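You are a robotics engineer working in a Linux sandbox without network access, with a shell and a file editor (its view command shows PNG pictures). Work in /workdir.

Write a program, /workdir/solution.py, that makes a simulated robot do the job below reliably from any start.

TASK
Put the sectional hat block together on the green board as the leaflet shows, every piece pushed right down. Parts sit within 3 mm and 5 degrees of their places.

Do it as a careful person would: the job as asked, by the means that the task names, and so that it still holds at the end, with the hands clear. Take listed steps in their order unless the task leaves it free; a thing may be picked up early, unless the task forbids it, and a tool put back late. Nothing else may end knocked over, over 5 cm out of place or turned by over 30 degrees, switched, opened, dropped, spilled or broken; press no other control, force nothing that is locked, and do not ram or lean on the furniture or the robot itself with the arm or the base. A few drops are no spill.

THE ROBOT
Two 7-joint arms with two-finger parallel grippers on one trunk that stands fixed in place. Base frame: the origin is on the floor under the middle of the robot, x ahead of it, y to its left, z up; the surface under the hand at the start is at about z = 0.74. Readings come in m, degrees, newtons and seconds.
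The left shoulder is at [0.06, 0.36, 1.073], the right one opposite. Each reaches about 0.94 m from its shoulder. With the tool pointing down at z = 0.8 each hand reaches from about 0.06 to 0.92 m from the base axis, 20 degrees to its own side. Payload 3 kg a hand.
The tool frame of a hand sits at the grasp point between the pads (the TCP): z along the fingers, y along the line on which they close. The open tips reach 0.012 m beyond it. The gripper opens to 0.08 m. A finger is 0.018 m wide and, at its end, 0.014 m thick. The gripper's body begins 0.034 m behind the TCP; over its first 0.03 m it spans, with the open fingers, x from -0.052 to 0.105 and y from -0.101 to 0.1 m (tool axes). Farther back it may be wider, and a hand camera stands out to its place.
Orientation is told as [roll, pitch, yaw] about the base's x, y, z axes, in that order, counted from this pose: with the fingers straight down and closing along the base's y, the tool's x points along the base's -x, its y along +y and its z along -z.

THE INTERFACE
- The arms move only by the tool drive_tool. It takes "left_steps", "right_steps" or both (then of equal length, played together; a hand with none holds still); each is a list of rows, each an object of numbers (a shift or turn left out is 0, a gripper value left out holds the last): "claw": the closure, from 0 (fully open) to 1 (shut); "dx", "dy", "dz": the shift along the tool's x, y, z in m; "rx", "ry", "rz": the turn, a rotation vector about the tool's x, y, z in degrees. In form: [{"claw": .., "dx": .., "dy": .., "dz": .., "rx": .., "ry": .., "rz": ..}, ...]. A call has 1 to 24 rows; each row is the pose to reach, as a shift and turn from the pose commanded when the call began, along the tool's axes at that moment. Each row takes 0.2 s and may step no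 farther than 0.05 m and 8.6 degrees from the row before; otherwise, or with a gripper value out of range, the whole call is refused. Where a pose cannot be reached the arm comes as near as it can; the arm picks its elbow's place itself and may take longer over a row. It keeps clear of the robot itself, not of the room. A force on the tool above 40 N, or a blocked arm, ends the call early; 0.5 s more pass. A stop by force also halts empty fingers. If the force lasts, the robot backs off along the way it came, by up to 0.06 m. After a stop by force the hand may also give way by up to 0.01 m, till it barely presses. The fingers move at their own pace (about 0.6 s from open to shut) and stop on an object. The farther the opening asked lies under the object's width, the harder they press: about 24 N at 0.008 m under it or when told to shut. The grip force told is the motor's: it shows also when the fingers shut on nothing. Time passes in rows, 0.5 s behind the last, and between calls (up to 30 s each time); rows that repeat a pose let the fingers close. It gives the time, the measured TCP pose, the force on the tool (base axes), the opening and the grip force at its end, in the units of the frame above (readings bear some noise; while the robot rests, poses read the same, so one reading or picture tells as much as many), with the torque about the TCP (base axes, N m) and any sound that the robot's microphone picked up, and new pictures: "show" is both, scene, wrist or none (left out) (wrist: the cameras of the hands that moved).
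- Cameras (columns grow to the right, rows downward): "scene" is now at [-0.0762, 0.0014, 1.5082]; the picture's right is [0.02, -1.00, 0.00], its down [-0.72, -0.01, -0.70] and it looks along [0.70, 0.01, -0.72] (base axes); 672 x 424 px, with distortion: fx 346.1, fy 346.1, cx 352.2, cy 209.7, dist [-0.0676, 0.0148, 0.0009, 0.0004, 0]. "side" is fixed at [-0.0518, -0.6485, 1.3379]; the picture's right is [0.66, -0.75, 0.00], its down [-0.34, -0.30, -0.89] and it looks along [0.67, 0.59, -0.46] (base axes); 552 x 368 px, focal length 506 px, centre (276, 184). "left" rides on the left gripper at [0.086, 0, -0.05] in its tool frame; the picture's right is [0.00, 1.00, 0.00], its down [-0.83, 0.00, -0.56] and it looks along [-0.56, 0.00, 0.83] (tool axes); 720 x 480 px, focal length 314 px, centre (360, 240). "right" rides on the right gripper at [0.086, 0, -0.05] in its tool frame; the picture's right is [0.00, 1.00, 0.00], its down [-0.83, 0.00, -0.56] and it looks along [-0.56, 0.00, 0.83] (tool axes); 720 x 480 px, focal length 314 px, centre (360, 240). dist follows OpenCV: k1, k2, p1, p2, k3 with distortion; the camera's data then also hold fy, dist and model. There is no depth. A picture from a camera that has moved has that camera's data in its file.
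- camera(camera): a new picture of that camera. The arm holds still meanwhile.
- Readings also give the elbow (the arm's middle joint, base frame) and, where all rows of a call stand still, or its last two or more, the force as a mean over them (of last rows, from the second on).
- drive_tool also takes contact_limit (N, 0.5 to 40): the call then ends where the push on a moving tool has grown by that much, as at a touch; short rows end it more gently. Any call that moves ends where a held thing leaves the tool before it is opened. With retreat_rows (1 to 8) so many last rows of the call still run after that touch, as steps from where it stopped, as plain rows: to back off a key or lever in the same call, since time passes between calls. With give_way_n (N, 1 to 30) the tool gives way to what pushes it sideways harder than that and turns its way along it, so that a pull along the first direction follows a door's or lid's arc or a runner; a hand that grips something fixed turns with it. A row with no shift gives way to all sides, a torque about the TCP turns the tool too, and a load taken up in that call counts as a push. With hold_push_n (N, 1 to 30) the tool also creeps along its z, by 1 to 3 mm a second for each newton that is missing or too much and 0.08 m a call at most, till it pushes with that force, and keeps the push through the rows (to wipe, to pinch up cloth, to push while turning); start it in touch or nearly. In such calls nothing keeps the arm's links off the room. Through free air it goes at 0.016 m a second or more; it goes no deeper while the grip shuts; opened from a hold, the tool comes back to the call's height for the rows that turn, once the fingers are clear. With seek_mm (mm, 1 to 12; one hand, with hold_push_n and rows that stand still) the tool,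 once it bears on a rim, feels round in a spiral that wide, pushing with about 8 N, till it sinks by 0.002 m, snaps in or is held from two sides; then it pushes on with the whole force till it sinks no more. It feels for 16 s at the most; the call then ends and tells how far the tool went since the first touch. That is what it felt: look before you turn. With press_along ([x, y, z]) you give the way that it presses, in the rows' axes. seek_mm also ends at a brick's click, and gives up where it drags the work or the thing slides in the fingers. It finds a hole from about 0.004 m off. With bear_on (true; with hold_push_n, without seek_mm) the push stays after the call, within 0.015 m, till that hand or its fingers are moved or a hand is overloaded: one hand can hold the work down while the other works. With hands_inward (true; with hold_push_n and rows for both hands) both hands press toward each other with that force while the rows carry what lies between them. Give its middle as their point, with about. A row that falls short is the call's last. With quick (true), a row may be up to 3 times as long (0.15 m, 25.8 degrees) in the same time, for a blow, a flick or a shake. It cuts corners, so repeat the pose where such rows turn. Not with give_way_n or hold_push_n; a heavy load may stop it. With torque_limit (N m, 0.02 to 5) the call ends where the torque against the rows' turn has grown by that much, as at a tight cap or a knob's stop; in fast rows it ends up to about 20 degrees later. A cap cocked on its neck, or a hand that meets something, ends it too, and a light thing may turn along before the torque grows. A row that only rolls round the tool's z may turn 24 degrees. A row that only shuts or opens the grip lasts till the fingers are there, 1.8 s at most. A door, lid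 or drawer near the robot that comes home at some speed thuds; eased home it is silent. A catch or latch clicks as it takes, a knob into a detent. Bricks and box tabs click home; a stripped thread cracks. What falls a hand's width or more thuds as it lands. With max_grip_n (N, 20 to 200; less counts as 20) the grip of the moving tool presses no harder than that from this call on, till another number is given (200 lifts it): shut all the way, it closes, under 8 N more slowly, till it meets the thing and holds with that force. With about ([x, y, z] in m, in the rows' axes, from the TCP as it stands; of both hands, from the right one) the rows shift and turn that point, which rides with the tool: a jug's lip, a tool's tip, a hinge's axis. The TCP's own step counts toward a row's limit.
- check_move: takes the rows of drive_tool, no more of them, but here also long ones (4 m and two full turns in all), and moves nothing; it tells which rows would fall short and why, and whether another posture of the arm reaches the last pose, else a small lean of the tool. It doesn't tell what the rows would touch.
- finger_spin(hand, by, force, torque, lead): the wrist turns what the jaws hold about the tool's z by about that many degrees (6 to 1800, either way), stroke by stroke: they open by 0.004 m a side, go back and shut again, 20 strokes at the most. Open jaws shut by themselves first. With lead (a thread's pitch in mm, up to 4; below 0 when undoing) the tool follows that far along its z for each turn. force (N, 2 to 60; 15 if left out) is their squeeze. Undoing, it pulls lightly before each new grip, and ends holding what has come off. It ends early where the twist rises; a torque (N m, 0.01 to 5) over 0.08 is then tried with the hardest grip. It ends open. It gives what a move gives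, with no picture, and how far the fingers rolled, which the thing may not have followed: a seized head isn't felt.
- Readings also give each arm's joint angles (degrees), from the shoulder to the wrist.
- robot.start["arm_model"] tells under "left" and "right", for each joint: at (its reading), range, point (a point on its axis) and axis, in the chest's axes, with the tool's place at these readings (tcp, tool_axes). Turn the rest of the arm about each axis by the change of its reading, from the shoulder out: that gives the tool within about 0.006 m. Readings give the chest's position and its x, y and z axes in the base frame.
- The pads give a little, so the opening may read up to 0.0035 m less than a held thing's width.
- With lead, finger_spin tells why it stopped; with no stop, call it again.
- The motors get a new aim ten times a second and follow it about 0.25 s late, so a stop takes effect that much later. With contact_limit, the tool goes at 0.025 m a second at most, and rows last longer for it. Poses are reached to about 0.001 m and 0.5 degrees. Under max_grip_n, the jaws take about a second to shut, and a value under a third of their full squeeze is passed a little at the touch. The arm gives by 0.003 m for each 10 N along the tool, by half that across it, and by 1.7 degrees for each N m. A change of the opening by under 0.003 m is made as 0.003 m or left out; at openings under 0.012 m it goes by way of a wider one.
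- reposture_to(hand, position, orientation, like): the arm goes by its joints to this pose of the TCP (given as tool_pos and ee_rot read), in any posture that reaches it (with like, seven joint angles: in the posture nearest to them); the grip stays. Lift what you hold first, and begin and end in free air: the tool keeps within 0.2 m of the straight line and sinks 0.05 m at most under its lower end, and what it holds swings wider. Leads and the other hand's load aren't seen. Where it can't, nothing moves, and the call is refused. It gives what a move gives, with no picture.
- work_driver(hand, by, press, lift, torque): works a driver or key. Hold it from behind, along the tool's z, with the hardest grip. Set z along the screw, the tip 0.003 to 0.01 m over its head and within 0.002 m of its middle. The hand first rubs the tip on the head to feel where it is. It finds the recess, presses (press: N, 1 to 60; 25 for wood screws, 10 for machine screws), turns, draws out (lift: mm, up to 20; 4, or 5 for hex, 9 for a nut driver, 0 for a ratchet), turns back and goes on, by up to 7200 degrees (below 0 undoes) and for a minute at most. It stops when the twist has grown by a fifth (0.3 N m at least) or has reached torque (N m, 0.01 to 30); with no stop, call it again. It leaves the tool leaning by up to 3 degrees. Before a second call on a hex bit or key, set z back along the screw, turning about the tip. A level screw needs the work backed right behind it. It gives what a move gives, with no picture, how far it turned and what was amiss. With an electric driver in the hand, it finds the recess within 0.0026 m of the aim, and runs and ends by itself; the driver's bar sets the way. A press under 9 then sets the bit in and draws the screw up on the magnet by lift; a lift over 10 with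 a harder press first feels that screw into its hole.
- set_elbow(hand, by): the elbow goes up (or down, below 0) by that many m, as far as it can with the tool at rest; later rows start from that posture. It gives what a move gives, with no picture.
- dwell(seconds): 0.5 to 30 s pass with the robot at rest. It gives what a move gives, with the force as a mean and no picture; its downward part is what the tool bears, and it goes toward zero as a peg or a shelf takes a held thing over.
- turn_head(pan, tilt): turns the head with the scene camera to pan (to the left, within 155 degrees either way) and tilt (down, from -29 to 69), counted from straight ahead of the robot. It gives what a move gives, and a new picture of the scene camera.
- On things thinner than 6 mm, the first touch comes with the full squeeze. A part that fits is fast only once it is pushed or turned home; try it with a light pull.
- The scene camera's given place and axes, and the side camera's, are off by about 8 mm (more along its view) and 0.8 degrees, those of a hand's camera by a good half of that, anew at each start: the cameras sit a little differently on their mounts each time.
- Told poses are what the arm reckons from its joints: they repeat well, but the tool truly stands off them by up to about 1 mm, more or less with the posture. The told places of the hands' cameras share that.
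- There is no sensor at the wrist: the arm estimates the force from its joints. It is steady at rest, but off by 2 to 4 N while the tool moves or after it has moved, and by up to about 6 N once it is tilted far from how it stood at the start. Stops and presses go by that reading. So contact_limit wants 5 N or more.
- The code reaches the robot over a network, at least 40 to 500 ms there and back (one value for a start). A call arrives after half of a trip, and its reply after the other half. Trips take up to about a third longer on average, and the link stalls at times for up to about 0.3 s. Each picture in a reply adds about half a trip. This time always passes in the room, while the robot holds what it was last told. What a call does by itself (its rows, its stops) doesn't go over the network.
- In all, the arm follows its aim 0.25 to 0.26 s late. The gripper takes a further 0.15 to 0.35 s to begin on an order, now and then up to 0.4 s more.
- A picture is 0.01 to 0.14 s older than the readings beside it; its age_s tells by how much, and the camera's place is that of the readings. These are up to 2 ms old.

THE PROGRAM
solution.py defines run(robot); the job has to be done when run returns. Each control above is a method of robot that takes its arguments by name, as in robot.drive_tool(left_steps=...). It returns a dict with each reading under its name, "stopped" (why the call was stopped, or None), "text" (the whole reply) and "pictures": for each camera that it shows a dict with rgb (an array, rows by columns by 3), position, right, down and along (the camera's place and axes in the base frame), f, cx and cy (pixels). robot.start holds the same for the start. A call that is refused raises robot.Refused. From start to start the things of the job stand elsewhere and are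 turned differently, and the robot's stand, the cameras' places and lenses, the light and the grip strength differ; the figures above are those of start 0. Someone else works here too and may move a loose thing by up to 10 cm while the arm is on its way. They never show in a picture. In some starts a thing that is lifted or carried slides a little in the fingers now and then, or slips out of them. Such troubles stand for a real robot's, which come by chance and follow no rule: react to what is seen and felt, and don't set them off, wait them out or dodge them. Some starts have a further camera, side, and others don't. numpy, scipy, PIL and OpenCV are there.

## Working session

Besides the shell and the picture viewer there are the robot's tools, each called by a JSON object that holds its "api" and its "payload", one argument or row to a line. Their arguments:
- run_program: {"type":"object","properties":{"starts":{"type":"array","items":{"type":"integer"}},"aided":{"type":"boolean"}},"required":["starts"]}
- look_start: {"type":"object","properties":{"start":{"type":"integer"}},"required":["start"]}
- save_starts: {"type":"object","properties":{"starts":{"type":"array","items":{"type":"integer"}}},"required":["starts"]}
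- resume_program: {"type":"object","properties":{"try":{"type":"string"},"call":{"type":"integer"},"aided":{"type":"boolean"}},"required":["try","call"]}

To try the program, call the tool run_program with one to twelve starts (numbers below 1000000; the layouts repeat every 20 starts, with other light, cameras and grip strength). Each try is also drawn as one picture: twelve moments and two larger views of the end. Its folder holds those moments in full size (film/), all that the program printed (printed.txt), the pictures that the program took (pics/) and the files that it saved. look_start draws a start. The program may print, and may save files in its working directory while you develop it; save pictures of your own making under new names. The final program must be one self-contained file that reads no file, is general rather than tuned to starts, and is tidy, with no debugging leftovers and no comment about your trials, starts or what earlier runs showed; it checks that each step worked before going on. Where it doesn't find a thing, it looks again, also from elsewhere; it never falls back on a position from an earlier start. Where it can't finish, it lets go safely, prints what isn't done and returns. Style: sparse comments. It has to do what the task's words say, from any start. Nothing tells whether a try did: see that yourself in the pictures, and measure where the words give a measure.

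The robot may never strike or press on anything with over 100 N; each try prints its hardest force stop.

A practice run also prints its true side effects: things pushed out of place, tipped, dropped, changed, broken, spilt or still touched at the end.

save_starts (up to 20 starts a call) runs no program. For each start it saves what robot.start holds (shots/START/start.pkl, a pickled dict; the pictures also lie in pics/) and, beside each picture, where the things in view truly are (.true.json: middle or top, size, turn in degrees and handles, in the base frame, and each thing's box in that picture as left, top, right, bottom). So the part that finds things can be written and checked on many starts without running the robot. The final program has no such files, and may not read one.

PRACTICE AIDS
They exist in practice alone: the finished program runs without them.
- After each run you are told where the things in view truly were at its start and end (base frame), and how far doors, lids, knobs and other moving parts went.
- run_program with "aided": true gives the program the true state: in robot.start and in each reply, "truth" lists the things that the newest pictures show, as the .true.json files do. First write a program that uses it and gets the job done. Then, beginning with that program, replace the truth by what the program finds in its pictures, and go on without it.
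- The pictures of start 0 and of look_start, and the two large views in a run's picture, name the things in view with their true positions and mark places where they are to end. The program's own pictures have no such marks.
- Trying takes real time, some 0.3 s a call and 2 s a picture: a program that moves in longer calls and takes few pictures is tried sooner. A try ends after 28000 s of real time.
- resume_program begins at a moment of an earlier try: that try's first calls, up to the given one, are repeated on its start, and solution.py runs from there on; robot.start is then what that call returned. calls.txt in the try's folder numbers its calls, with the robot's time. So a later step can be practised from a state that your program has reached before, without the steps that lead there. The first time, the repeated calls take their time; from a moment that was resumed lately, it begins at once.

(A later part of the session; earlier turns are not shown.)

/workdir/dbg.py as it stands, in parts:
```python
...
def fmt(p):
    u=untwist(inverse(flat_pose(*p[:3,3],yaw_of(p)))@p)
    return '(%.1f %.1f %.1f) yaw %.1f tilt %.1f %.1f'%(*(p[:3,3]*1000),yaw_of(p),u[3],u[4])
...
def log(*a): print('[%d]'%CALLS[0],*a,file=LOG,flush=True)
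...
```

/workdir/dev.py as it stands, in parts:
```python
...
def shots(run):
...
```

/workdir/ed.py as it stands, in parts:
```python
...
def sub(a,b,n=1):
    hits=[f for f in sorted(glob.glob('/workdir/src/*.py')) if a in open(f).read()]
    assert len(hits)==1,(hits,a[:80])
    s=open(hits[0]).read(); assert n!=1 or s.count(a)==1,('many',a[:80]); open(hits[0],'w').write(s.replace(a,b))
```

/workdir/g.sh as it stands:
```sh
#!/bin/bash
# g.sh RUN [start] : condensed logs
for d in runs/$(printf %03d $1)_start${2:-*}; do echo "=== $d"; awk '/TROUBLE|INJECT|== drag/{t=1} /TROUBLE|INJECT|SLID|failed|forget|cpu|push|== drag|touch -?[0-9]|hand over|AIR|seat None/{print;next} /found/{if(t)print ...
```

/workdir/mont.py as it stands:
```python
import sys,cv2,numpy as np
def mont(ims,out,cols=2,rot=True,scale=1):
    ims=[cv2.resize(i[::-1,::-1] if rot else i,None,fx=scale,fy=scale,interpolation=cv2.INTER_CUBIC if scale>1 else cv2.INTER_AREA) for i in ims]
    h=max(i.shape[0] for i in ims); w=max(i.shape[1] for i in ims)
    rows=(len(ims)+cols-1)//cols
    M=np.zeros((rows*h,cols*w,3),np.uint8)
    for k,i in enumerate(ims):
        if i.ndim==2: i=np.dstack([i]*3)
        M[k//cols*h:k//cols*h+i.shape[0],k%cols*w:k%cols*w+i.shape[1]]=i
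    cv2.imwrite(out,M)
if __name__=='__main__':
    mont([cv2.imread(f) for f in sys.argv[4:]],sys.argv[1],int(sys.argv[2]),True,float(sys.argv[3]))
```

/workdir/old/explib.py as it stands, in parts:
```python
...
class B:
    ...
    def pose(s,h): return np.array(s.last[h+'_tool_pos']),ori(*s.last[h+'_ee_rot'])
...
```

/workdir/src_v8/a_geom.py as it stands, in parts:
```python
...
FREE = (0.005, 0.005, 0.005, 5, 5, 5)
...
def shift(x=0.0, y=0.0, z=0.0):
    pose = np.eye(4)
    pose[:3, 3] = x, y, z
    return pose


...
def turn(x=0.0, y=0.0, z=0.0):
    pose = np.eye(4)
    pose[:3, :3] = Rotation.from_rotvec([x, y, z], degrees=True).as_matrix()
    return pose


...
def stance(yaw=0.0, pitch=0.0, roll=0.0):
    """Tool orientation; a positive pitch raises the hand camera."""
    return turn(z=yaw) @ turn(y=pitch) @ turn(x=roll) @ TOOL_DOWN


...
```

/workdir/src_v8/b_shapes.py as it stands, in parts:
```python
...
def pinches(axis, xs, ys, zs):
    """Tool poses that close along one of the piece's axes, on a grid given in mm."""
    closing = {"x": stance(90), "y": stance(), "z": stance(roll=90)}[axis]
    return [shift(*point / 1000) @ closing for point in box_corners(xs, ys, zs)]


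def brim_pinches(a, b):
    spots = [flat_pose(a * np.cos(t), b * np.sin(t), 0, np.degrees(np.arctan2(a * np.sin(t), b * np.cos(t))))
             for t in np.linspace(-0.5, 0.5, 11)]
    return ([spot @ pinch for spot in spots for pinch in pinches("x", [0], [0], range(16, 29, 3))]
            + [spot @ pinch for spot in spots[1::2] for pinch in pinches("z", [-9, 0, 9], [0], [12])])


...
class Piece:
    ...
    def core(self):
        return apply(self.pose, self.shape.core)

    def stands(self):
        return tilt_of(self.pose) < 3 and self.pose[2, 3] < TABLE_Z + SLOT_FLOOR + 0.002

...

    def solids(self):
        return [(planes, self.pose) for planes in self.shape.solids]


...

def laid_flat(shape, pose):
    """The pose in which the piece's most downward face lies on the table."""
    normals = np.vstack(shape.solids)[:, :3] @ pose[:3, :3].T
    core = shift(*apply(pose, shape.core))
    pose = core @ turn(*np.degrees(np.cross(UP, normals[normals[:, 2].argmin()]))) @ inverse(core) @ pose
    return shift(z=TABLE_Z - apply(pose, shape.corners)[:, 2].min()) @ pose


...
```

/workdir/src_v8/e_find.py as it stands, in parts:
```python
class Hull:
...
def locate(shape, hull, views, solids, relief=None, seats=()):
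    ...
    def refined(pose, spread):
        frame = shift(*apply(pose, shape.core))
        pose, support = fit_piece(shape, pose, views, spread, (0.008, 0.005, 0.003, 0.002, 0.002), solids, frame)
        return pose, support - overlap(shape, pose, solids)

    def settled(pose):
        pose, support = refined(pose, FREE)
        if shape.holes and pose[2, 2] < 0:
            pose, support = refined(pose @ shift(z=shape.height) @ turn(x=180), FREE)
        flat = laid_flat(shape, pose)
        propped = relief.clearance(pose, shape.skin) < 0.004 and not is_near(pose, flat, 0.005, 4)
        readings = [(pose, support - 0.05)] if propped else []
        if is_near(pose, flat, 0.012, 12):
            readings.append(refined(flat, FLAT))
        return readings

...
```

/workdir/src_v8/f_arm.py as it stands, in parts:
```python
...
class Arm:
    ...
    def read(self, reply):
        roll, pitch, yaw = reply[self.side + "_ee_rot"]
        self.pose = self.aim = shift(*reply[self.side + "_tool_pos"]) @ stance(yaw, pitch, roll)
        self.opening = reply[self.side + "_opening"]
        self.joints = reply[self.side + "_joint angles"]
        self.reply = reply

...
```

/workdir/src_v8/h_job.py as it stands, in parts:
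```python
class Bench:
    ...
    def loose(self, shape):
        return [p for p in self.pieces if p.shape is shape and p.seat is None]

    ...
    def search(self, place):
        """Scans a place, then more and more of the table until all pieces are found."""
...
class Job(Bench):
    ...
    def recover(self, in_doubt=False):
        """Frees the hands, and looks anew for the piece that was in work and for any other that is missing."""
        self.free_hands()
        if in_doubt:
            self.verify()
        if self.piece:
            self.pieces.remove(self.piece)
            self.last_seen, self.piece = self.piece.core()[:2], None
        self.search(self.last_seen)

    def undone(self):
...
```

```bash
cd /workdir && sed -n 200,470p src/h_job.py; cat inject.py; cat mkres.py; cat t60.py
```

```text
        shape, width = piece.shape, piece.shape.widths[grasp]
        tool = piece.pose @ shape.grasps[grasp] @ SKEWS[skew]
        arm.go(moved(tool, offset), opening=width + finger_room(skew))
        arm.grip(width + finger_room(skew))
        arm.go(tool, 0.005, contact_limit=12)
        arm.grip(0)
        if not max(width - 0.005, 0.003) < arm.opening < width + 0.003:
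            arm.avoided.append(tool)
            raise Trouble(f"the fingers did not close on the {shape.name}")
        view, arm.skew = arm.look(), np.array(SKEW_ANGLES[skew])
        pose, _ = fit_held(shape, piece.pose, [view], (0.0007, 0.003, 0.0007, 0.7, 0.5, 3),
                           (0.003, 0.002, 0.001, 0.001), self.solids(piece), arm.skew)
        log("  shut", mm(untwist(inverse(piece.pose) @ pose)), round(_, 2), arm.opening)
        arm.load = Load(piece, inverse(view.tool) @ pose, arm.opening)

    def side_views(self, arm):
        """A picture of what one hand holds, taken by the other hand and told in the first one's frame."""
        other, (piece, held, _) = self.arms[arm is self.arms[0]], arm.load
        relief = self.relief(piece)
        parts = [box_corners(*box) for box in HAND_BOXES] + finger_corners(arm.opening)
        for corners in parts:
            relief.add(corners, arm.pose, 0.02)
        pose = other.viewpoint(relief, apply(arm.pose @ held, piece.shape.core), 0.34, -90 * other.sign, -25)
        if pose is None:
            return []
        other.travel(relief, pose, 0.08)
        view = other.look()
        other.park(relief)
        view.pose = arm.board @ inverse(other.board) @ view.pose
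        view.solids += [(hull_planes(corners), arm.pose) for corners in parts]
        return [view]

    def refit_load(self, arm, side_views=()):
        """Looks how the piece sits in the fingers now, for it may have slid or swung between the pads."""
        piece, held, width = arm.load
        view = arm.look()
        views, others = [view, *side_views], self.solids(piece)

        def refined(pose):
            return fit_piece(piece.shape, pose, views, (0.004, 0.0005, 0.004, 1, 4, 1), (0.005, 0.003, 0.002, 0.001),
                             others, view.tool)

        pose, support = fit_held(piece.shape, view.tool @ held, views, (0.0007, 0.0004, 0.0007, 0.7, 1.5, 0.7),
                                 (0.002, 0.001, 0.001), others, arm.skew)
        other, better = pose, support
        for angles in ((0,), (-8, 8), (-16, 16), (-24, 24)):
            fits = [refined(view.tool @ shift(x, 0, z) @ turn(y=angle) @ held)
                    for x, z, angle in product((-0.008, 0, 0.008), (0, 0.008, 0.016, 0.024), angles)]
            best, score = refined(max(fits, key=lambda found: found[1])[0])
            if score > better + 0.002 * angles[-1]:
                other, better = best, score
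            if better > 0.6:
                break
        log("  held", mm(untwist(inverse(view.tool) @ pose @ inverse(held))), round(support, 2),
            mm(untwist(inverse(view.tool) @ other @ inverse(held))), round(better, 2), "SLID" * int(better > max(support + 0.08, min(1.7 * support, 0.5))))
        slid = better > max(support + 0.08, min(1.7 * support, 0.5))
        arm.load = Load(piece, inverse(view.tool) @ (other if slid else pose), width)
        self.check_held(arm, view)
        return view

    def hand_over(self, plan):
        giver, taker, piece, shape = plan.arm, plan.ending.arm, plan.piece, plan.piece.shape
        relief = self.relief(piece)
        giver.travel(relief, plan.air @ inverse(giver.load.held))
        view = self.refit_load(giver)
        piece.pose = view.tool @ giver.load.held
        tools = piece.pose @ shape.grasps
        gaps = hands_gap(view.tool, giver.load.width, tools, shape.widths)
        cost = plan.ending.costs + pose_costs(taker, tools, 85) + np.maximum(0.01 - gaps, 0) / 0.002
        cost[(gaps < -0.001) | (tools[:, 1, 2] * taker.sign > 0)] = np.inf
        if np.isinf(cost.min()):
            raise Trouble(f"the {shape.name} cannot be handed over")
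        grasp = cost.argmin()
        away = -tools[grasp, :3, 2]
        log("  hand over", round(cost.min(), 1), "gap %.1f" % (gaps[grasp] * 1e3), taker.angles(tools[grasp]).round())
        taker.travel(relief, moved(tools[grasp], 0.1 * away), 0.08)
        try:
            taker.go(moved(tools[grasp], 0.06 * away), 0.015)
            piece.pose = self.refit(piece, [taker.look()], view.solids)
            self.take(taker, piece, grasp, 0, 0.05 * away)
            giver.load = None
        finally:
            free = giver if taker.load else taker
            free.grip(free.opening + 0.012)
            free.go(free.aim @ shift(z=-0.1), 0.01)
            free.park(relief)
        self.refit_load(taker)
        self.use(taker)

    def line_up(self, ending, relief, hover):
        """Brings the piece to the hovering pose by sight; returns its goal as the last picture shows it."""
        arm, goal, shape = ending.arm, ending.goal, ending.arm.load.piece.shape
        for _ in range(3):
            edge_on = ending.seat is not None and shape is SLIP
            view = self.refit_load(arm, self.side_views(arm) if edge_on else ())
            _, held, width = arm.load
            if ending.seat is not None:
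                in_hand = Piece(shape, view.tool @ held).solids()
                board, support = fit_board(arm.board, [view], (0.001, 0.001, 0.0003, 0.05, 0.05, 0.3),
                                           (0.003, 0.002, 0.001), self.seated(), in_hand)
                log("  board", mm(untwist(inverse(arm.board) @ board)), round(support, 2))
                goal = board @ inverse(arm.board) @ ending.goal if support > 0.3 else ending.goal
            tool = hover @ goal @ inverse(held)
            early = release_height(relief, goal @ inverse(held), width)
            if release_height(relief, tool, width) > 0 or ending.seat is not None and early > shape.drop + 0.003:
                raise Trouble(f"the {shape.name} sits askew in the fingers")
            aligned = arm.is_at(tool, 0.003, 2.5)
            arm.go(tool)
            if aligned:
                break
        return goal

    def lower(self, ending, relief, goal, hover, attempt):
        """Lowers the piece into its place; tells whether it went down."""
        arm, shape, grip = ending.arm, ending.arm.load.piece.shape, inverse(ending.arm.load.held)
        early = release_height(relief, goal @ grip, arm.load.width)
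        if shape is SLIP and ending.seat is not None:
            ways = sorted((slip_way(goal, rock, early, 0.5 * attempt) for rock in (-1, 1)),
                          key=lambda way: arm.strain(way @ grip).sum())
            way = ways[attempt % 2 if np.isfinite(arm.strain(ways[1] @ grip).sum()) else 0]
            arm.go(way[0] @ grip, 0.01)
        else:
            start, level = hover[:3, 3], shape.entry[1]
            stops = [start] + [(*start[:2], level), (0, 0, level)] * int(start[:2].any()) + [(0, 0, early or -0.001)]
            way = moved(goal, polyline(stops, 24))

        def is_down():
            height = (arm.pose @ arm.load.held)[2, 3] - goal[2, 3]
            log("  down early %.1f" % (early * 1e3), mm(untwist(inverse(goal) @ arm.pose @ arm.load.held)), st(arm))
            return height < min(early + 0.004, shape.drop + 0.003)

        arm.drive([pose @ grip for pose in way], contact_limit=15)
        if ending.seat is None:
            return True
        if attempt and shape is not SLIP and not is_down():
            arm.drive([arm.aim] * 2, hold_push_n=10, seek_mm=2 + 2 * attempt, press_along=arm.downward())
        return is_down()

    def deliver(self, ending):
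        arm, goal = ending.arm, ending.goal
        piece, shape = arm.load.piece, arm.load.piece.shape
        relief = self.relief(piece)
        above = max(-relief.clearance(goal, shape.skin),
                    release_height(relief, goal @ inverse(arm.load.held), arm.load.width))
        if ending.seat is not None and shape in (SIDE, WEDGE, SLIP):
            above = max(above, CROWN_HEIGHT)
        hover = shift(*goal[:2, 0] * shape.entry[0] * (ending.seat is not None), above + 0.018)
        arm.travel(relief, hover @ goal @ inverse(arm.load.held))
        for attempt in range(4):
            goal = self.line_up(ending, relief, hover)
            if self.lower(ending, relief, goal, hover, attempt):
                break
            arm.rise(hover[2, 3] + goal[2, 3] - (arm.pose @ arm.load.held)[2, 3])
        else:
            raise Trouble(f"the {shape.name} did not go down")
        width, arm.load = arm.load.width, None
        arm.grip(width + ({WEDGE: 0.0012, SLIP: 0.003}.get(shape, 0.008) if ending.seat is not None else 0.008))
        piece.pose = ending.goal
        arm.rise(max(0.024 + apply(goal, shape.corners)[:, 2].max() - arm.pose[2, 3], 0.01))

    def set_down(self, arm):
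        """Puts what the hand holds on the free table, upright if it can."""
        piece, held, width = arm.load
        relief, shape = self.relief(piece), piece.shape
        under_hand = shift(z=-apply(stance() @ held, shape.corners)[:, 2].min()) @ stance() @ held
        spots = free_spots(self.board, relief, shape)
        goals = np.array([spot @ pose for pose in (np.eye(4), under_hand) for spot in spots])
        if len(goals):
            tools = goals @ inverse(held)
            cost = pose_costs(arm, tools) + tilt_of(goals) + 1000 * release_height(relief, tools, width)
            if np.isfinite(cost.min()):
                return self.deliver(Ending(arm, goals[cost.argmin()], None, None))
        raise Trouble(f"there is no room for the {shape.name}")

    def let_go(self, arm):
        """Lowers what the hand holds onto whatever is under it."""
        piece, held, width = arm.load
        height = apply(arm.pose @ held, piece.shape.corners)[:, 2].min() - TABLE_Z
        arm.move(moved(arm.pose, -height * UP), 0.005, contact_limit=10)
        piece.pose, arm.load = arm.pose @ held, None
        arm.grip(width + 0.01)
        arm.rise(0.08)

    def press(self, arm, piece, seat):
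        """Pushes the piece down with the closed fingertips; tells how far it still stands proud."""
        shape = piece.shape
        x = {LONG_BRIM: 0.0945, SHORT_BRIM: 0.1085, END: 0.052, SIDE: 0.044}.get(shape, shape.radius)
        relief = self.relief()
        cost, tool = arm.fingertips(relief, apply(arm.board @ turn(z=seat), [(x, 0, shape.height)]))
        if np.isinf(cost):
            raise Trouble(f"the {shape.name} is out of reach")
        arm.travel(relief, shift(z=0.026) @ tool)
        arm.grip(0)
        arm.move(shift(z=-0.003) @ tool, 0.004, contact_limit=15)
        proud = arm.pose[2, 3] - tool[2, 3]
        log("  press", round(proud * 1e3, 1), st(arm))
        if proud > 0.002:
            arm.drive([arm.aim] * 15, hold_push_n=25)
            proud = arm.pose[2, 3] - tool[2, 3]
            log("  push", round(proud * 1e3, 1), st(arm))
        arm.rise(0.025)
        return proud

    def drag(self, piece):
        """Slides a piece that no hand can take toward the open table, with the closed fingertips on top of it."""
        relief = self.relief()
        self.drags[piece.shape] += 1
        for stroke in strokes(self.board, self.relief(piece), piece)[2 * (self.drags[piece.shape] - 1):24]:
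            spot = drag_spot(relief, piece, unit(stroke))
            way = np.linspace(spot, spot + stroke - (0 if piece.rests() else 0.015) * UP, 6)
            touches = [(*arm.fingertips(relief, way), arm) for arm in self.arms]
            cost, tool, arm = min(touches, key=lambda touch: touch[0])
            if cost < 20:
                break
        else:
            raise Trouble(f"no hand can get at the {piece.shape.name}")
        log("== drag", piece.shape.name, arm.side, stroke.round(3), round(cost, 1), "from", fmt(piece.pose))
        self.use(arm)
        arm.stroke(relief, tool, stroke, 10 if piece.rests() else 6, piece.rests())
        piece.pose = moved(piece.pose, stroke)

    def centre_wedge(self):
        """Strokes the wedge's top toward the middle until it leaves a gap for a slip on both sides."""
        arm, wedge = self.nearest_arm(self.board[:2, 3]), next(p for p in self.pieces if p.shape is WEDGE)
        relief, goal = self.relief(), seat_pose(arm.board, WEDGE, wedge.seat)
        gain, before = 2.0, 0.0
        for _ in range(5):
            views = self.look_around(arm, apply(goal, (0, 0, WEDGE.height)), 0.17, [(0, 10)])
            pose, support = self.fit_in_seat(wedge, goal, views)
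            aside = (inverse(goal) @ pose)[1, 3]
            log("  wedge aside %.1f" % (aside * 1e3), round(support, 2))
            if abs(aside) < 0.0025 or support < 0.2:
                return
            gain, before = gain * (0.5 if aside * before < 0 else 1.5), aside
            start = aside + 0.008 * np.sign(aside)
            way = apply(goal, [(0, y, WEDGE.height) for y in (start, start - np.clip(gain * aside, -0.02, 0.02))])
            cost, tool = arm.fingertips(relief, way)
            if np.isfinite(cost):
                arm.stroke(relief, tool, way[1] - way[0], 5)

    def fit_in_seat(self, piece, goal, views):
        fits = [fit_piece(piece.shape, goal @ shift(y=aside), views, SEATED, (0.003, 0.002, 0.0015), self.solids(piece))
                for aside in ((0, -0.005, 0.005) if piece.shape is WEDGE else (0,))]
        return max(fits, key=lambda found: found[1])

    def finish(self, arm, piece, seat, seen=False):
        """Presses the piece home and checks it by touch and by sight."""
        self.use(arm)
        self.presses[piece.shape, seat] += 1
        proud, goal = self.press(arm, piece, seat), seat_pose(arm.board, piece.shape, seat)
        views = self.look_around(arm, apply(goal, piece.shape.core), 0.2, [(arm.angles(arm.pose)[0] * arm.sign, 10)])
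        pose, support = self.fit_in_seat(piece, goal, views)
        log("  inspect", mm(untwist(inverse(goal) @ pose)), round(support, 2))
        self.check_seated(Piece(piece.shape, goal), views)
        if abs(proud) > 0.0025 or not (seen or support > 0.3 and fits_seat(piece.shape, goal, pose)):
            raise Trouble(f"the {piece.shape.name} is not down in its place")
        piece.pose, piece.seat = goal, seat
        del self.presses[piece.shape, seat]

    def verify(self):
        """Looks the block over from several sides; a piece that is not in its seat counts as missing again."""
        arm = self.nearest_arm(self.board[:2, 3])
        views = self.look_around(arm, arm.board[:3, 3] + 0.04 * UP, 0.24, [(30, 10), (-45, 20), (-120, 20)])
        for piece in self.seated() if views else ():
            goal = seat_pose(arm.board, piece.shape, piece.seat)
            pose, support = self.fit_in_seat(piece, goal, views)
            log("  verify", piece.shape.name, piece.seat, mm(untwist(inverse(goal) @ pose)), round(support, 2))
            if support < 0.25 or not fits_seat(piece.shape, goal, pose):
                self.pieces.remove(piece)
                self.last_seen = goal[:2, 3]

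RNG=[None];DONE=Counter()
_travel=Arm.travel
def travel(arm,relief,goal,opening=None):
    if arm.load:
        sh=arm.load.piece.shape
        if RNG[0] is None: RNG[0]=np.random.default_rng(int(abs(JOB[0].board[0,3])*1e7)+SEED)
        if DONE[sh]<1 and RNG[0].random()<CHANCE[sh.name]:
            DONE[sh]+=1
            stops=arm.route(relief,goal,None);arm.rise(stops[0,2]-arm.pose[2,3])
            poses=np.array(poses_along([arm.coordinates(arm.aim),*stops[1:],arm.coordinates(goal)],.02))
            h=np.clip((poses@arm.load.held)[:,2,3]-TABLE_Z-.014,.0005,1);k=max(RNG[0].choice(len(h),p=h/h.sum())-2,1)
            arm.drive(poses[:max(k-3,1)]);load,arm.load=arm.load,None
            back=inverse(arm.aim);idx=list(range(max(k-3,1),k+4))
            rows=[dict(zip(("dx","dy","dz","rx","ry","rz"),untwist(back@poses[min(i,len(poses)-1)]).tolist()),claw=1.0 if i<k else 1-(load.width+.008)/.08) for i in idx]
            arm.read(arm.robot.drive_tool(**{arm.side+'_steps':rows}));log('INJECT',sh.name,fmt(poses[min(k+2,len(poses)-1)]@load.held))
            arm.rise(.04);arm.grip(0);arm.grip(0);arm.load=load;arm.check_load();return
    return _travel(arm,relief,goal,opening)
Arm.travel=travel
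SEED=3
CHANCE={'long brim piece':.4,'short brim piece':.4,'crown end piece':.5,'crown side piece':.5,'crown wedge':.7,'sizing slip':.5}
# mkres.py RUN START CALL : solution.py that restores the state of the first picture after CALL (hands must be empty)
exec(open('t_p2.py').read().split("if __name__")[0])
import os
run,st,call=int(sys.argv[1]),sys.argv[2],int(sys.argv[3])
S=shots(R(run,st));s=[s for s in S if s['call']>call][0]
A={}
for side in ('left','right'):
    q=[q for q in S if q['side']==side and q['board'] is not None][-1];v=load_view(0,q)
    A[side]=dict(mount=q['mount'].tolist(),board=q['board'].tolist(),balance=np.array(q['balance']).tolist(),camera=(inverse(q['tool'])@v.told).tolist())
slots=[b.tolist() for a,b,c in [q for q in S if len(q['pieces'])==11][0]['pieces'] if a==SLIP.name]
open('res.py','w').write(f'''
RES={dict(arms=A,slots=slots,pieces=[(a,b.tolist(),c) for a,b,c in s['pieces']])!r}
_ai=Arm.__init__
def ai(self,robot,side):
    robot.start['pictures']=dict(robot.start.get('pictures') or {{}});robot.start['pictures'][side]=dict(rgb=np.zeros((2,2,3)),right=[1,0,0],down=[0,1,0],along=[0,0,1],position=[0,0,0],f=1,cx=1,cy=1)
    _ai(self,robot,side)
    for k,v in RES['arms'][side].items(): setattr(self,k,np.array(v))
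Arm.__init__=ai
def fb(self):
    self.board=self.arms[1].board;self.slots=[np.array(p) for p in RES['slots']]
    self.pieces=[Piece(SH[a],np.array(b),c) for a,b,c in RES['pieces']]
    CALLS[0]={call}
    if self.missing(): self.free_hands();self.scan(np.array({[float(x) for x in sys.argv[4:6]]} or self.board[:2,3]))
Bench.find_board=fb
''')
os.system('./build.sh aid.py res.py')
print([(a,fmt(b),c) for a,b,c in s['pieces'] if c is None])
# planner over resting faces x yaws x table spots
exec(open('t_plan.py').read().split("if __name__")[0])
FACES={'up':np.eye(4),'down':turn(x=180),'x+':turn(y=90),'x-':turn(y=-90),'y+':turn(x=-90),'y-':turn(x=90)}
def resting(shape,face,x,y,yaw):
    p=turn(z=yaw)@FACES[face];p=shift(*(np.array([x,y,.8])-apply(p,shape.core)))@p
    return laid_flat(shape,p)
def staged(s,shape):
    job=layout(s);k=LEAFLET_ORDER.index(shape)
    job.pieces=[p for p in job.pieces if LEAFLET_ORDER.index(p.shape)>k]+[Piece(q,seat_pose(job.board,q,a),a) for q in LEAFLET_ORDER[:k] for a in q.seats]
    return job
if __name__=='__main__' and sys.argv[0]=='t60.py':
  s=int(sys.argv[1])
  for k in map(int,sys.argv[2]):
    shape=LEAFLET_ORDER[k];job=staged(s,shape);rng=np.random.default_rng(k)
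    for face in {0:('up','down','x+','x-'),1:('down','x-'),2:('down','x-','x+'),3:('down','x-','x+','y+'),4:('down','x+','y+'),5:('x+','x-')}[k]:
        out=[];t0=time.time()
        for spot in ((-.24,-.05),(-.22,.25),(-.22,-.3)):
            yaw=rng.uniform(0,360)
            p=Piece(shape,resting(shape,face,*(job.board[:2,3]+spot),yaw));job.pieces.append(p)
            pl=Planner(job.arms,job.board,job.relief(p),p).plan(shape.seats[rng.integers(len(shape.seats))])
            out.append('%3.0f:%s%s%.0f'%(yaw,'H'*(pl.air is not None),'D'*(pl.ending is not None and pl.ending.seat is None),pl.cost))
            job.pieces.remove(p)
        print(shape.name,face,' '.join(out),'t%.0f'%(time.time()-t0),flush=True)
```

```bash
cd /workdir && cat build.sh && cat dev.py | head -30 && timeout 500 python t60.py 0 01
```

```text
#!/bin/bash
# ./build.sh extra...  -> solution.py
cat src/*.py dbg.py "$@" > solution.py && python -c "import ast;ast.parse(open('solution.py').read())"
import glob,pickle,time,json
exec(''.join(open(f).read() for f in sorted(glob.glob('/workdir/src/*.py'))))
exec(open('/workdir/dbg.py').read())
from mont import mont
def load_view(run,s):
    base=s['file'][:-4]
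    j=json.load(open(base+'.json'));j['rgb']=cv2.imread(base+'.png')[...,::-1]
    v=View(j,s['mount'],s.get('balance',1.0));v.tool=s['tool'];v.truth=s['truth'];v.meta=s
    for c in finger_corners(s['opening']): v.solids.append((hull_planes(c+0.0015*np.sign(c-c.mean(0))),v.tool))
    v.fingers=finger_mask(v,s['opening'])
    return v
def finger_mask(v,o):
    M=np.zeros(v.rgb.shape[:2],np.uint8)
    for c in finger_corners(o):
        cv2.fillConvexPoly(M,cv2.convexHull(v.project(apply(v.tool,c+.003*np.sign(c-c.mean(0)))).round().astype(np.int32)),1)
    return M
def shots(run):
    S=pickle.load(open(run+'/shots.pkl','rb'))
    F=[f for f in glob.glob(run+'/pics/*.png') if f.endswith(('left.png','right.png')) and '/000_' not in f]
    F.sort(key=lambda f:int(f.split('/')[-1].split('_')[0]))
    for s,f in zip(S,F[len(F)-len(S):] if len(F)>len(S) else F): s['file']=f
    S=[s for s in S if 'file' in s]
    if 'balance' not in S[0]:
        for side in ('left','right'):
            b=[q['board'] for q in S if q['side']==side and q['board'] is not None]
            if not b: continue
            bal=table_tint([load_view(0,s) for s in S if s['side']==side and s['tag']=='find_board'],b[0])
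            for s in S:
                if s['side']==side: s['balance']=bal
    return S
long brim piece up 229:0  15:5   6:D22 t5
long brim piece down 329:inf 218:inf 196:inf t9
long brim piece x+ 337:H32   1:H27 309:H30 t15
long brim piece x- 263:H27  63:H27 195:H25 t12
short brim piece down 184:inf  52:inf 342:inf t8
short brim piece x- 152:H27 298:H29 198:H27 t12
```

```bash
cd /workdir && cat > e10.py <<'EOF'
from ed import sub
sub('src/b_shapes.py','''            + [spot @ pinch for spot in spots[1::2] for pinch in pinches("z", [-9, 0, 9], [0], [12])])''','''            + [spot @ pinch for spot in spots[1::2]
               for pinch in pinches("z", [-9, 0, 9], [0], [12]) + pinches("x", [0], [0], [2, 8])])''')
EOF
cat ed.py; PYTHONPATH=. python e10.py; timeout 500 python t60.py 0 01
```

```text
import glob
def sub(a,b,n=1):
    hits=[f for f in sorted(glob.glob('/workdir/src/*.py')) if a in open(f).read()]
    assert len(hits)==1,(hits,a[:80])
    s=open(hits[0]).read(); assert n!=1 or s.count(a)==1,('many',a[:80]); open(hits[0],'w').write(s.replace(a,b))
long brim piece up 229:0  15:5   6:D22 t4
long brim piece down 329:inf 218:inf 196:inf t7
long brim piece x+ 337:H32   1:H27 309:H30 t11
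long brim piece x- 263:H27  63:H27 195:H25 t9
short brim piece down 184:inf  52:inf 342:inf t7
short brim piece x- 152:H27 298:H29 198:H27 t12Traceback (most recent call last):
  File "/workdir/e10.py", line 2, in <module>
    sub('src/b_shapes.py','''            + [spot @ pinch for spot in spots[1::2] for pinch in pinches("z", [-9, 0, 9], [0], [12])])''','''            + [spot @ pinch for spot in spots[1::2]
    ~~~^^^^^^^^^^^^^^^^^^^^^^^^^^^^^^^^^^^^^^^^^^^^^^^^^^^^^^^^^^^^^^^^^^^^^^^^^^^^^^^^^^^^^^^^^^^^^^^^^^^^^^^^^^^^^^^^^^^^^^^^^^^^^^^^^^^^^^^^^^^^^^^^^^^^^^^^^^^^^^^^^^^^^^^^^^^^^^^^^^^^^^
                   for pinch in pinches("z", [-9, 0, 9], [0], [12]) + pinches("x", [0], [0], [2, 8])])''')
                   ^^^^^^^^^^^^^^^^^^^^^^^^^^^^^^^^^^^^^^^^^^^^^^^^^^^^^^^^^^^^^^^^^^^^^^^^^^^^^^^^^^^^^^^
  File "/workdir/ed.py", line 4, in sub
    assert len(hits)==1,(hits,a[:80])
           ^^^^^^^^^^^^
AssertionError: ([], 'src/b_shapes.py')
```

```bash
cd /workdir && sed -i "s#sub('src/b_shapes.py',#sub(#" e10.py && PYTHONPATH=. python e10.py; timeout 500 python t60.py 0 01
```

```text
long brim piece up 229:0  15:5   6:D22 t4
long brim piece down 329:H34 218:H33 196:H48 t10
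long brim piece x+ 337:H32   1:H27 309:H30 t16
long brim piece x- 263:H27  63:H27 195:H25 t14
short brim piece down 184:H34  52:H35 342:H36 t11
short brim piece x- 152:H27 298:H29 198:H27 t22
```

```bash
cd /workdir && sed -n 1,135p src/f_arm.py; cat dbg.py | head -80
```

```text
class Trouble(Exception):
    """A step did not work out."""


class Mishap(Trouble):
    """A piece has fallen, which says little against the plan."""


GIVE = 0.0003  # m per N along the tool
LEGS = np.array([np.interp(range(73), (0, 14, 58, 72), weights) for weights in np.eye(4)]).T
ASIDES = np.array([np.zeros(6)] + [np.r_[apply(turn(z=heading), (-length, 0, 0)), 0, 0, 0]
                                   for heading in range(0, 360, 30) for length in (0.05, 0.11, 0.19)])


class Arm:
    def __init__(self, robot, side):
        self.robot, self.side = robot, side
        self.sign = 1 if side == "left" else -1
        self.mount = np.eye(4)
        self.balance = 1.0
        self.board = None
        self.load = None
        self.skew = np.zeros(3)
        self.stopped = None
        self.avoided = []
        self.read(robot.start)
        self.camera = inverse(self.pose) @ View(robot.start["pictures"][side]).told
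        self.shoulder = np.add(robot.start["chest position"], robot.start["arm_model"][side]["point"][0])
        self.rest = shift(0.36, 0.48 * self.sign, 1.02) @ stance()

    def read(self, reply):
        roll, pitch, yaw = reply[self.side + "_ee_rot"]
        self.pose = self.aim = shift(*reply[self.side + "_tool_pos"]) @ stance(yaw, pitch, roll)
        self.opening = reply[self.side + "_opening"]
        self.joints = reply[self.side + "_joint angles"]
        self.reply = reply

    def strain(self, poses):
        """A cost that grows as the arm nears its full stretch, its tightest fold, the end of its last joint
        or the other hand's resting place."""
        axis = poses[..., :3, 2]
        wrist = poses[..., :3, 3] - 0.207 * axis
        back, apart = self.shoulder - wrist, np.linalg.norm(wrist[..., :2] - self.rest[:2, 3] * [1, -1], axis=-1)
        toward = unit(back - dots(back, axis)[..., None] * axis)
        stretch = np.linalg.norm(back - 0.088 * toward, axis=-1)
        spin = np.degrees(np.arctan2(dots(toward, poses[..., :3, 1]), dots(toward, poses[..., :3, 0])))
        spin = np.abs(wrap(spin + 45 * self.sign))
        excess = [(stretch - 0.685) / 0.012, (0.23 - stretch) / 0.012, (spin - 120) / 16, (0.25 - apart) / 0.02]
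        cost = (np.maximum(excess, 0) ** 2).sum(0)
        for pose in self.avoided:
            cost = cost + 8 * (np.abs((poses - pose) / [0.25, 0.25, 0.25, 0.2]).max((-1, -2)) < 1)
        return np.where((stretch < 0.713) & (stretch > 0.17) & (spin < 152) & (apart > 0.2), cost, np.inf)

    def angles(self, pose):
        """Yaw and lean, with the yaw on the branch that the last joint can reach."""
        lean = unit(np.cross(pose[:3, 2], UP)) * tilt_of(pose @ TOOL_DOWN)
        yaw = yaw_of(turn(*-lean) @ pose @ TOOL_DOWN)
        x, y = pose[:2, 3] - self.shoulder[:2]
        middle = np.degrees(np.arctan2(y, x)) - 45 * self.sign
        return np.array([middle + wrap(yaw - middle), *lean[:2]])

    def drive(self, poses, opening=None, **options):
        """Plays the poses as rows; tells whether they ran through without a stop."""
        for first in range(0, len(poses), 24):
            batch, back = poses[first:first + 24], inverse(self.aim)
            rows = [dict(zip(("dx", "dy", "dz", "rx", "ry", "rz"), untwist(back @ p).tolist())) for p in batch]
            if opening is not None:
                for row in rows:
                    row["claw"] = float(np.clip(1 - opening / 0.08, 0, 1))
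            self.read(self.robot.drive_tool(**{self.side + "_steps": rows}, **options))
            self.stopped = None if "left the tool" in str(self.reply["stopped"]) else self.reply["stopped"]
            self.check_load()
            if self.stopped or not self.is_at(batch[-1]):
                break
            if self.is_at(batch[-1], 0.002, 1.0):
                self.aim = batch[-1] @ twist(0.3 * untwist(inverse(batch[-1]) @ self.pose))
        return not self.stopped

    def check_load(self):
        if self.load and self.reply[self.side + "_gripper_force"] < 8:
            self.read(self.robot.dwell(seconds=1.5))
        if self.load and self.opening < self.load.width / 2:
            (piece, held, _), self.load = self.load, None
            piece.pose = self.pose @ held
            raise Mishap(f"the {piece.shape.name} slipped out of the fingers")

    def downward(self):
        return (-self.aim[2, :3]).tolist()

    def coordinates(self, pose):
        return np.r_[pose[:3, 3], self.angles(pose)]

    def line(self, goal, step):
        return poses_along([self.coordinates(self.aim), self.coordinates(goal)], step)

    def is_at(self, goal, within=0.005, degrees=2.0):
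        return is_near(self.pose, goal, within, degrees)

    def move(self, goal, step=0.03, opening=None, **options):
        """Goes straight to the goal; tells whether it arrived."""
        for _ in range(3):
            if not self.drive(self.line(goal, step), opening, **options):
                return False
            if self.is_at(goal):
                return True
        return False

    def go(self, goal, step=0.03, opening=None, **options):
        if not self.move(goal, step, opening, **options):
            self.fail(goal)

    def fail(self, goal):
        self.avoided.append(goal)
        raise Trouble(f"the {self.side} hand did not get through: {self.stopped or 'out of reach'}")

    def lift_elbow(self):
        """Long moves let the elbow wander sideways; this brings it back up."""
        x, y, _ = unit((self.pose[:3, 3] - 0.207 * self.pose[:3, 2] - self.shoulder) * [1, 1, 0])
        if abs(np.dot(self.reply[self.side + "_elbow"] - self.shoulder, [-y, x, 0])) > 0.06:
            self.read(self.robot.set_elbow(hand=self.side, by=0.3))

    def is_twisted(self):
        return abs(self.joints[2]) > 55 or not self.load and (abs(self.joints[4]) > 110 or self.joints[5] < 0)

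    def park(self, relief):
        """Goes to the resting place and takes the arm's natural posture there."""
        if not self.is_at(self.rest, 0.02, 10):
            try:
                self.travel(relief, self.rest)
            except Mishap:
                raise
            except Trouble:
                self.move(moved(self.pose, max(1.0 - self.pose[2, 3], 0) * UP))


import pickle, time, traceback
OFF={'long brim piece':90,'short brim piece':0,'crown end piece':0,'crown side piece':90,'crown wedge':90,'sizing slip':0}
SH={s.name:s for s in LEAFLET_ORDER}
def truth_pose(t): return flat_pose(t['centre'][0],t['centre'][1],t['foot_top_z'][0],t['yaw']+OFF[t['name']])
def fmt(p):
    u=untwist(inverse(flat_pose(*p[:3,3],yaw_of(p)))@p)
    return '(%.1f %.1f %.1f) yaw %.1f tilt %.1f %.1f'%(*(p[:3,3]*1000),yaw_of(p),u[3],u[4])
def mm(u): return np.round(np.array(u)*[1e3,1e3,1e3,1,1,1],1).tolist()
SHOTS=[];CALLS=[0];JL=open('joints.txt','w')
LOG=open('log.txt','w')
def log(*a): print('[%d]'%CALLS[0],*a,file=LOG,flush=True)
class Proxy:
    def __init__(s,robot): s.r=robot;s.start=robot.start;s.Refused=robot.Refused;s.last=None
    def __getattr__(s,name):
        def f(**kw):
            CALLS[0]+=1;s.last=getattr(s.r,name)(**kw)
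            for side in ('left','right'):
                if side+'_steps' in kw or kw.get('hand')==side:
                    JL.write('%d %s %s %s %s %s el %s\n'%(CALLS[0],name[:5],side[0],[round(x*1e3) for x in s.last[side+'_tool_pos']],[round(x) for x in s.last[side+'_ee_rot']],[round(x) for x in s.last[side+'_joint angles']],[round(x*1e3) for x in s.last[side+'_elbow']]));JL.flush()
                    for l in s.last['text'].split('\n'):
                        if l.startswith(side+' hand'): log('   short:',l[:200])
            if s.last['stopped']: log('   stop:',s.last['stopped'][:150])
            snd=[l for l in s.last['text'].split('\n') if not l.startswith(('left','right','chest','head','time','stop','taken'))]
            if snd: log('   text:',str(snd)[:300])
            return s.last
        return f
def st(arm):
    r=arm.reply
    return 'F %s open %.1f t %.0f'%(r[arm.side+'_force'],arm.opening*1000,r['time_s'])
_look=Arm.look
def look(arm):
    import sys
    v=_look(arm);v.truth=arm.robot.last.get('truth');f=sys._getframe(1)
    tag=f.f_code.co_name
    if tag=='look_around': tag=f.f_back.f_code.co_name
    SHOTS.append(dict(call=CALLS[0],tag=tag,side=arm.side,mount=arm.mount,balance=arm.balance,tool=v.tool,opening=arm.opening,truth=v.truth,board=arm.board,
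       load=arm.load and (arm.load.piece.shape.name,arm.load.held),pieces=[(p.shape.name,p.pose,p.seat) for p in JOB[0].pieces]))
    return v
Arm.look=look
JOB=[]
def describe(self,plan):
    G=plan.piece.shape.grasps[plan.grasp];e=plan.ending
    log('==',plan.piece.shape.name,'seat',e.seat,plan.arm.side,'cost %.1f'%plan.cost,'G',(G[:3,3]*1e3).round().astype(int).tolist(),'ax',np.abs(G[:3,1]).argmax(),'tool',plan.arm.angles(plan.piece.pose@G).round().astype(int).tolist(),'skew',plan.skew,'AIR '+fmt(plan.air) if plan.air is not None else '','from',fmt(plan.piece.pose))
Job.describe=describe
_go=Arm.go
def go(arm,goal,*a,**k):
    try: _go(arm,goal,*a,**k)
    except Trouble:
        log('   go failed: at',(arm.pose[:3,3]*1e3).round().tolist(),arm.angles(arm.pose).round().tolist(),'goal',(goal[:3,3]*1e3).round().tolist(),arm.angles(goal).round().tolist(),'strain',arm.strain(arm.pose).round(1),arm.strain(goal).round(1),arm.reply[arm.side+'_joint angles']);raise
Arm.go=go
```

```bash
cd /workdir && cat > e11.py <<'EOF'
from ed import sub
sub('''        if self.piece:
            self.pieces.remove(self.piece)
            self.last_seen, self.piece = self.piece.core()[:2], None
        self.search(self.last_seen)
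''','''        lost, self.piece, known = self.piece, None, set(self.pieces)
        if lost:
            self.pieces.remove(lost)
            self.last_seen = lost.core()[:2]
        self.search(self.last_seen)
        if lost and lost.shape.holes and not lost.stands():
            found = set(self.loose(lost.shape)) - known
            if len(found) == 1:
                found.pop().follow_roll(lost.pose)
''')
sub('''    def solids(self):
        return [(planes, self.pose) for planes in self.shape.solids]
''','''    def follow_roll(self, before):
        """A brim piece looks alike from both faces: if its ends seem to have changed places, it has rolled over."""
        if self.pose[:3, 1] @ before[:3, 1] < -0.5 * self.pose[2, 2]:
            self.pose = other_face(self.shape, self.pose)
        log("  roll", fmt(before), "now", fmt(self.pose), round(self.pose[2, 2], 2))

    def solids(self):
        return [(planes, self.pose) for planes in self.shape.solids]
''')
sub('''def laid_flat(shape, pose):''','''def other_face(shape, pose):
    return pose @ shift(z=shape.height) @ turn(x=180)


def laid_flat(shape, pose):''')
sub('''refined(pose @ shift(z=shape.height) @ turn(x=180), FREE)''','''refined(other_face(shape, pose), FREE)''')
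EOF
PYTHONPATH=. python e11.py; W=170 ./g.sh 53 175 | head -30; ls runs | tail -30; grep -l "brim piece slipped" runs/*/log.txt | head -40
```

```text
=== runs/053_start175
[62] INJECT long brim (629.6 19.7 810.1) yaw -179.7 tilt -0.0 0.0
[65] TROUBLE the long brim slipped  
[75]   found long brim (510.3 20.3 739.6) yaw -12.4 tilt -0.0 0.0 0.79 none
[193] INJECT end (735.8 -28.4 813.9) yaw -90.4 tilt 0.0 0.0
[196] TROUBLE the end slipped  
[220]   found end (694.6 -24.1 779.9) yaw -91.9 tilt -14.3 -8.3 0.59 none
[303] == side seat None right cost 6.7 G [1, 0, 52] ax 1 tool [0, 0, 0] skew 0  from (824.4 -355.6 740.1) yaw -0.1 tilt -0.0 0.0
[337] INJECT side (569.4 21.7 813.9) yaw 0.5 tilt 0.0 0.1
[340] TROUBLE the side slipped  
[350]   found side (545.4 -2.3 762.9) yaw -3.5 tilt 90.0 -0.0 0.72 none
[350] == side seat None left cost 13.2 G [2, 0, 57] ax 0 tool [-94, 48, -3] skew 0  from (545.4 -2.3 762.9) yaw -3.5 tilt 90.0 -0.0
[509] cpu 178.884571563 seated 11
049_start141
049_start142
049_start143
049_start144
049_start145
049_start146
049_start147
049_start148
049_start149
050_start148
051_start150
051_start151
051_start152
051_start153
051_start154
051_start155
051_start156
051_start157
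051_start158
051_start159
052_start163
052_start170
052_start173
052_start174
053_start161
053_start162
053_start165
053_start169
053_start175
053_start179
runs/016_start4/log.txt
runs/022_start11/log.txt
runs/022_start15/log.txt
runs/023_start14/log.txt
runs/025_start15/log.txt
runs/025_start6/log.txt
runs/026_start0/log.txt
runs/026_start1/log.txt
runs/026_start18/log.txt
runs/026_start3/log.txt
runs/026_start7/log.txt
runs/026_start8/log.txt
runs/028_start59/log.txt
runs/040_start121/log.txt
runs/043_start131/log.txt
runs/043_start132/log.txt
runs/043_start135/log.txt
runs/043_start136/log.txt
runs/051_start151/log.txt
runs/051_start152/log.txt
runs/051_start153/log.txt
runs/051_start156/log.txt
runs/052_start163/log.txt
runs/053_start161/log.txt
runs/053_start165/log.txt
runs/053_start169/log.txt
runs/053_start175/log.txt
runs/053_start179/log.txt
```

```bash
cd /workdir && ls runs/053_start175 runs/053_start175/pics | head -20; grep -h "brim piece slipped" -A6 runs/0[45]*/log.txt | grep -E "slipped|found" | cut -c1-140
```

```text
runs/053_start175:
calls.txt
film
film.png
joints.txt
log.txt
pics
printed.txt
shots.pkl
solution.py

runs/053_start175/pics:
000_left.json
000_left.png
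000_right.json
000_right.png
000_scene.json
000_scene.png
000_side.json
000_side.png
[62] TROUBLE the long brim piece slipped out of the fingers 
[74]   found long brim piece (484.6 168.1 739.6) yaw 92.3 tilt 0.0 -0.0 0.86 none
[66] TROUBLE the long brim piece slipped out of the fingers 
[81]   found long brim piece (493.0 -29.2 739.6) yaw 3.6 tilt -0.0 0.0 0.86 none
[169] TROUBLE the short brim piece slipped out of the fingers 
[180]   found short brim piece (626.7 97.4 757.6) yaw 90.7 tilt -0.2 -0.1 0.75 none
[66] TROUBLE the long brim piece slipped out of the fingers 
[77]   found long brim piece (529.4 65.9 739.4) yaw 177.8 tilt 0.0 -0.0 0.81 none
[91] TROUBLE the long brim piece slipped out of the fingers 
[101]   found long brim piece (819.2 181.6 753.4) yaw 39.3 tilt -9.1 7.0 0.78 none
[161] TROUBLE the short brim piece slipped out of the fingers 
[172]   found short brim piece (581.7 380.9 739.6) yaw 84.1 tilt -0.0 -0.0 0.71 none
[189] TROUBLE the short brim piece slipped out of the fingers 
[201]   found short brim piece (539.7 307.1 739.5) yaw 84.9 tilt -0.0 -0.0 0.73 none
[66] TROUBLE the long brim piece slipped out of the fingers 
[82]   found long brim piece (373.5 -80.8 739.4) yaw -179.9 tilt -0.0 -0.0 0.88 none
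[148] TROUBLE the short brim piece slipped out of the fingers 
[160]   found short brim piece (438.6 368.7 739.7) yaw 85.8 tilt -0.0 0.0 0.79 none
[163] TROUBLE the short brim piece slipped out of the fingers 
[176]   found short brim piece (486.9 29.9 739.8) yaw -37.1 tilt 0.0 -0.0 0.74 none
[188] TROUBLE the short brim piece slipped out of the fingers 
[203]   found short brim piece (487.2 28.8 739.8) yaw -37.3 tilt 0.0 -0.0 0.77 none
[61] TROUBLE the long brim piece slipped out of the fingers 
[73]   found long brim piece (690.2 215.5 740.0) yaw 92.0 tilt -0.0 -0.0 0.76 none
[131] TROUBLE the short brim piece slipped out of the fingers 
[143]   found short brim piece (650.1 479.5 739.6) yaw 83.4 tilt 0.0 -0.0 0.8 none
[164] TROUBLE the short brim piece slipped out of the fingers 
[175]   found short brim piece (576.7 -188.9 775.3) yaw -93.2 tilt -1.8 32.0 0.7 none
[63] TROUBLE the long brim piece slipped out of the fingers 
[75]   found long brim piece (591.2 211.5 739.8) yaw 85.1 tilt -0.0 -0.0 0.86 none
[66] TROUBLE the long brim piece slipped out of the fingers 
[82]   found long brim piece (399.5 -31.0 739.8) yaw 179.6 tilt 0.0 0.0 0.84 none
[169] TROUBLE the short brim piece slipped out of the fingers 
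[181]   found short brim piece (427.6 263.0 739.8) yaw 87.5 tilt -0.0 0.0 0.78 none
[64] TROUBLE the long brim piece slipped out of the fingers 
[76]   found long brim piece (393.8 -16.6 739.4) yaw 179.2 tilt 0.0 -0.0 0.85 none
[132] TROUBLE the short brim piece slipped out of the fingers 
[143]   found short brim piece (584.1 496.0 739.4) yaw 99.3 tilt -0.0 -0.0 0.74 none
[65] TROUBLE the long brim piece slipped out of the fingers 
[75]   found long brim piece (510.3 20.3 739.6) yaw -12.4 tilt -0.0 0.0 0.79 none
[155] TROUBLE the short brim piece slipped out of the fingers 
[165]   found short brim piece (598.0 77.6 750.5) yaw 98.5 tilt 2.9 20.5 0.72 none
```

```bash
cd /workdir && cat > t70.py <<'EOF'
exec(open('dev.py').read())
import re
for f in sorted(glob.glob('runs/0*/log.txt')):
    run=f[:-8];L=open(f).read().split('\n')
    try: S=pickle.load(open(run+'/shots.pkl','rb'))
    except Exception: continue
    try: J=open(run+'/joints.txt').read().split('\n')
    except Exception: continue
    for i,l in enumerate(L):
        m=re.match(r'\[(\d+)\] TROUBLE the (\w+ brim piece) slipped',l)
        if not m: continue
        c=int(m[1]);s=[s for s in S if s['call']<=c and s['load']]
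        if not s: continue
        s=s[-1];side=s['side'][0]
        j=[j for j in J if j and int(j.split()[0])<=c and j.split()[2]==side][-1]
        pos,rot=[eval(x) for x in re.findall(r'\[[^\]]*\]',j)[:2]]
        before=shift(*np.array(pos)/1e3)@stance(rot[2],rot[1],rot[0])@s['load'][1]
        fd=[x for x in L[i:i+40] if 'found '+m[2] in x]
        if fd: print(run[5:],m[2][:5],fmt(before)[:32],'->',fd[0].split('piece')[1][:50])
EOF
python t70.py
```

```text
022_start15 short (711.7 316.3 791.1) yaw 71.4 til ->  (672.6 376.3 740.0) yaw 83.2 tilt -0.0 -0.0 0.7 d
023_start14 long  (547.6 293.4 791.1) yaw -70.0 ti ->  (581.9 256.0 739.7) yaw 99.4 tilt 0.0 -0.0 0.88 d
025_start15 short (716.2 166.3 801.4) yaw -12.7 ti ->  (773.0 219.9 739.6) yaw 127.1 tilt -0.0 0.0 0.76 
025_start6 short (459.1 299.7 761.6) yaw -121.3 t ->  (449.0 323.2 739.4) yaw 79.6 tilt -0.0 -0.0 0.72 
026_start0 long  (783.5 82.0 835.1) yaw -159.4 ti ->  (765.5 81.1 773.2) yaw 0.4 tilt -6.0 -16.2 0.73 d
026_start0 short (579.6 466.9 785.8) yaw 79.7 til ->  (623.7 468.6 739.7) yaw 94.7 tilt -0.0 -0.0 0.7 d
026_start1 long  (360.5 -491.2 1003.4) yaw 89.9 t ->  (505.5 -30.7 757.3) yaw -179.6 tilt 0.5 -0.6 0.76
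026_start18 long  (735.4 75.4 835.7) yaw -155.3 ti ->  (708.8 35.3 770.1) yaw -0.1 tilt 0.4 -23.3 0.8 d 
026_start18 short (550.3 -80.4 842.7) yaw -83.9 ti ->  (486.8 -63.2 752.0) yaw -112.6 tilt 9.3 3.8 0.73 
026_start3 short (686.0 141.8 831.2) yaw 65.1 til ->  (598.4 180.3 750.4) yaw 97.5 tilt 2.4 19.0 0.73 d
026_start7 short (526.4 339.7 788.8) yaw 81.3 til ->  (500.2 393.1 739.6) yaw 105.5 tilt -0.0 -0.0 0.75
026_start8 short (637.4 113.1 831.5) yaw 64.8 til ->  (595.5 267.9 739.4) yaw -98.3 tilt -0.0 0.0 0.83 
043_start131 short (722.0 72.5 831.4) yaw 64.6 tilt ->  (626.7 97.4 757.6) yaw 90.7 tilt -0.2 -0.1 0.75 n
043_start135 long  (807.7 169.9 845.8) yaw -128.3 t ->  (819.2 181.6 753.4) yaw 39.3 tilt -9.1 7.0 0.78 n
043_start135 short (599.5 328.5 746.7) yaw 55.4 til ->  (581.7 380.9 739.6) yaw 84.1 tilt -0.0 -0.0 0.71 
043_start135 short (554.9 250.5 785.7) yaw 58.4 til ->  (539.7 307.1 739.5) yaw 84.9 tilt -0.0 -0.0 0.73 
043_start136 short (481.9 316.3 796.3) yaw 63.0 til ->  (438.6 368.7 739.7) yaw 85.8 tilt -0.0 0.0 0.79 n
051_start151 short (485.9 -19.8 792.4) yaw -51.8 ti ->  (486.9 29.9 739.8) yaw -37.1 tilt 0.0 -0.0 0.74 n
051_start151 short (359.9 467.0 1003.9) yaw 90.2 ti ->  (487.2 28.8 739.8) yaw -37.3 tilt 0.0 -0.0 0.77 n
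051_start153 short (683.2 470.6 749.4) yaw 62.1 til ->  (650.1 479.5 739.6) yaw 83.4 tilt 0.0 -0.0 0.8 no
051_start156 short (593.0 -182.0 799.7) yaw -89.9 t ->  (576.7 -188.9 775.3) yaw -93.2 tilt -1.8 32.0 0.7
053_start161 short (473.3 200.9 831.0) yaw 65.0 til ->  (427.6 263.0 739.8) yaw 87.5 tilt -0.0 0.0 0.78 n
053_start169 short (581.4 465.9 755.0) yaw 71.9 til ->  (584.1 496.0 739.4) yaw 99.3 tilt -0.0 -0.0 0.74 
053_start179 short (678.9 45.3 840.3) yaw 65.2 tilt ->  (598.0 77.6 750.5) yaw 98.5 tilt 2.9 20.5 0.72 no
```

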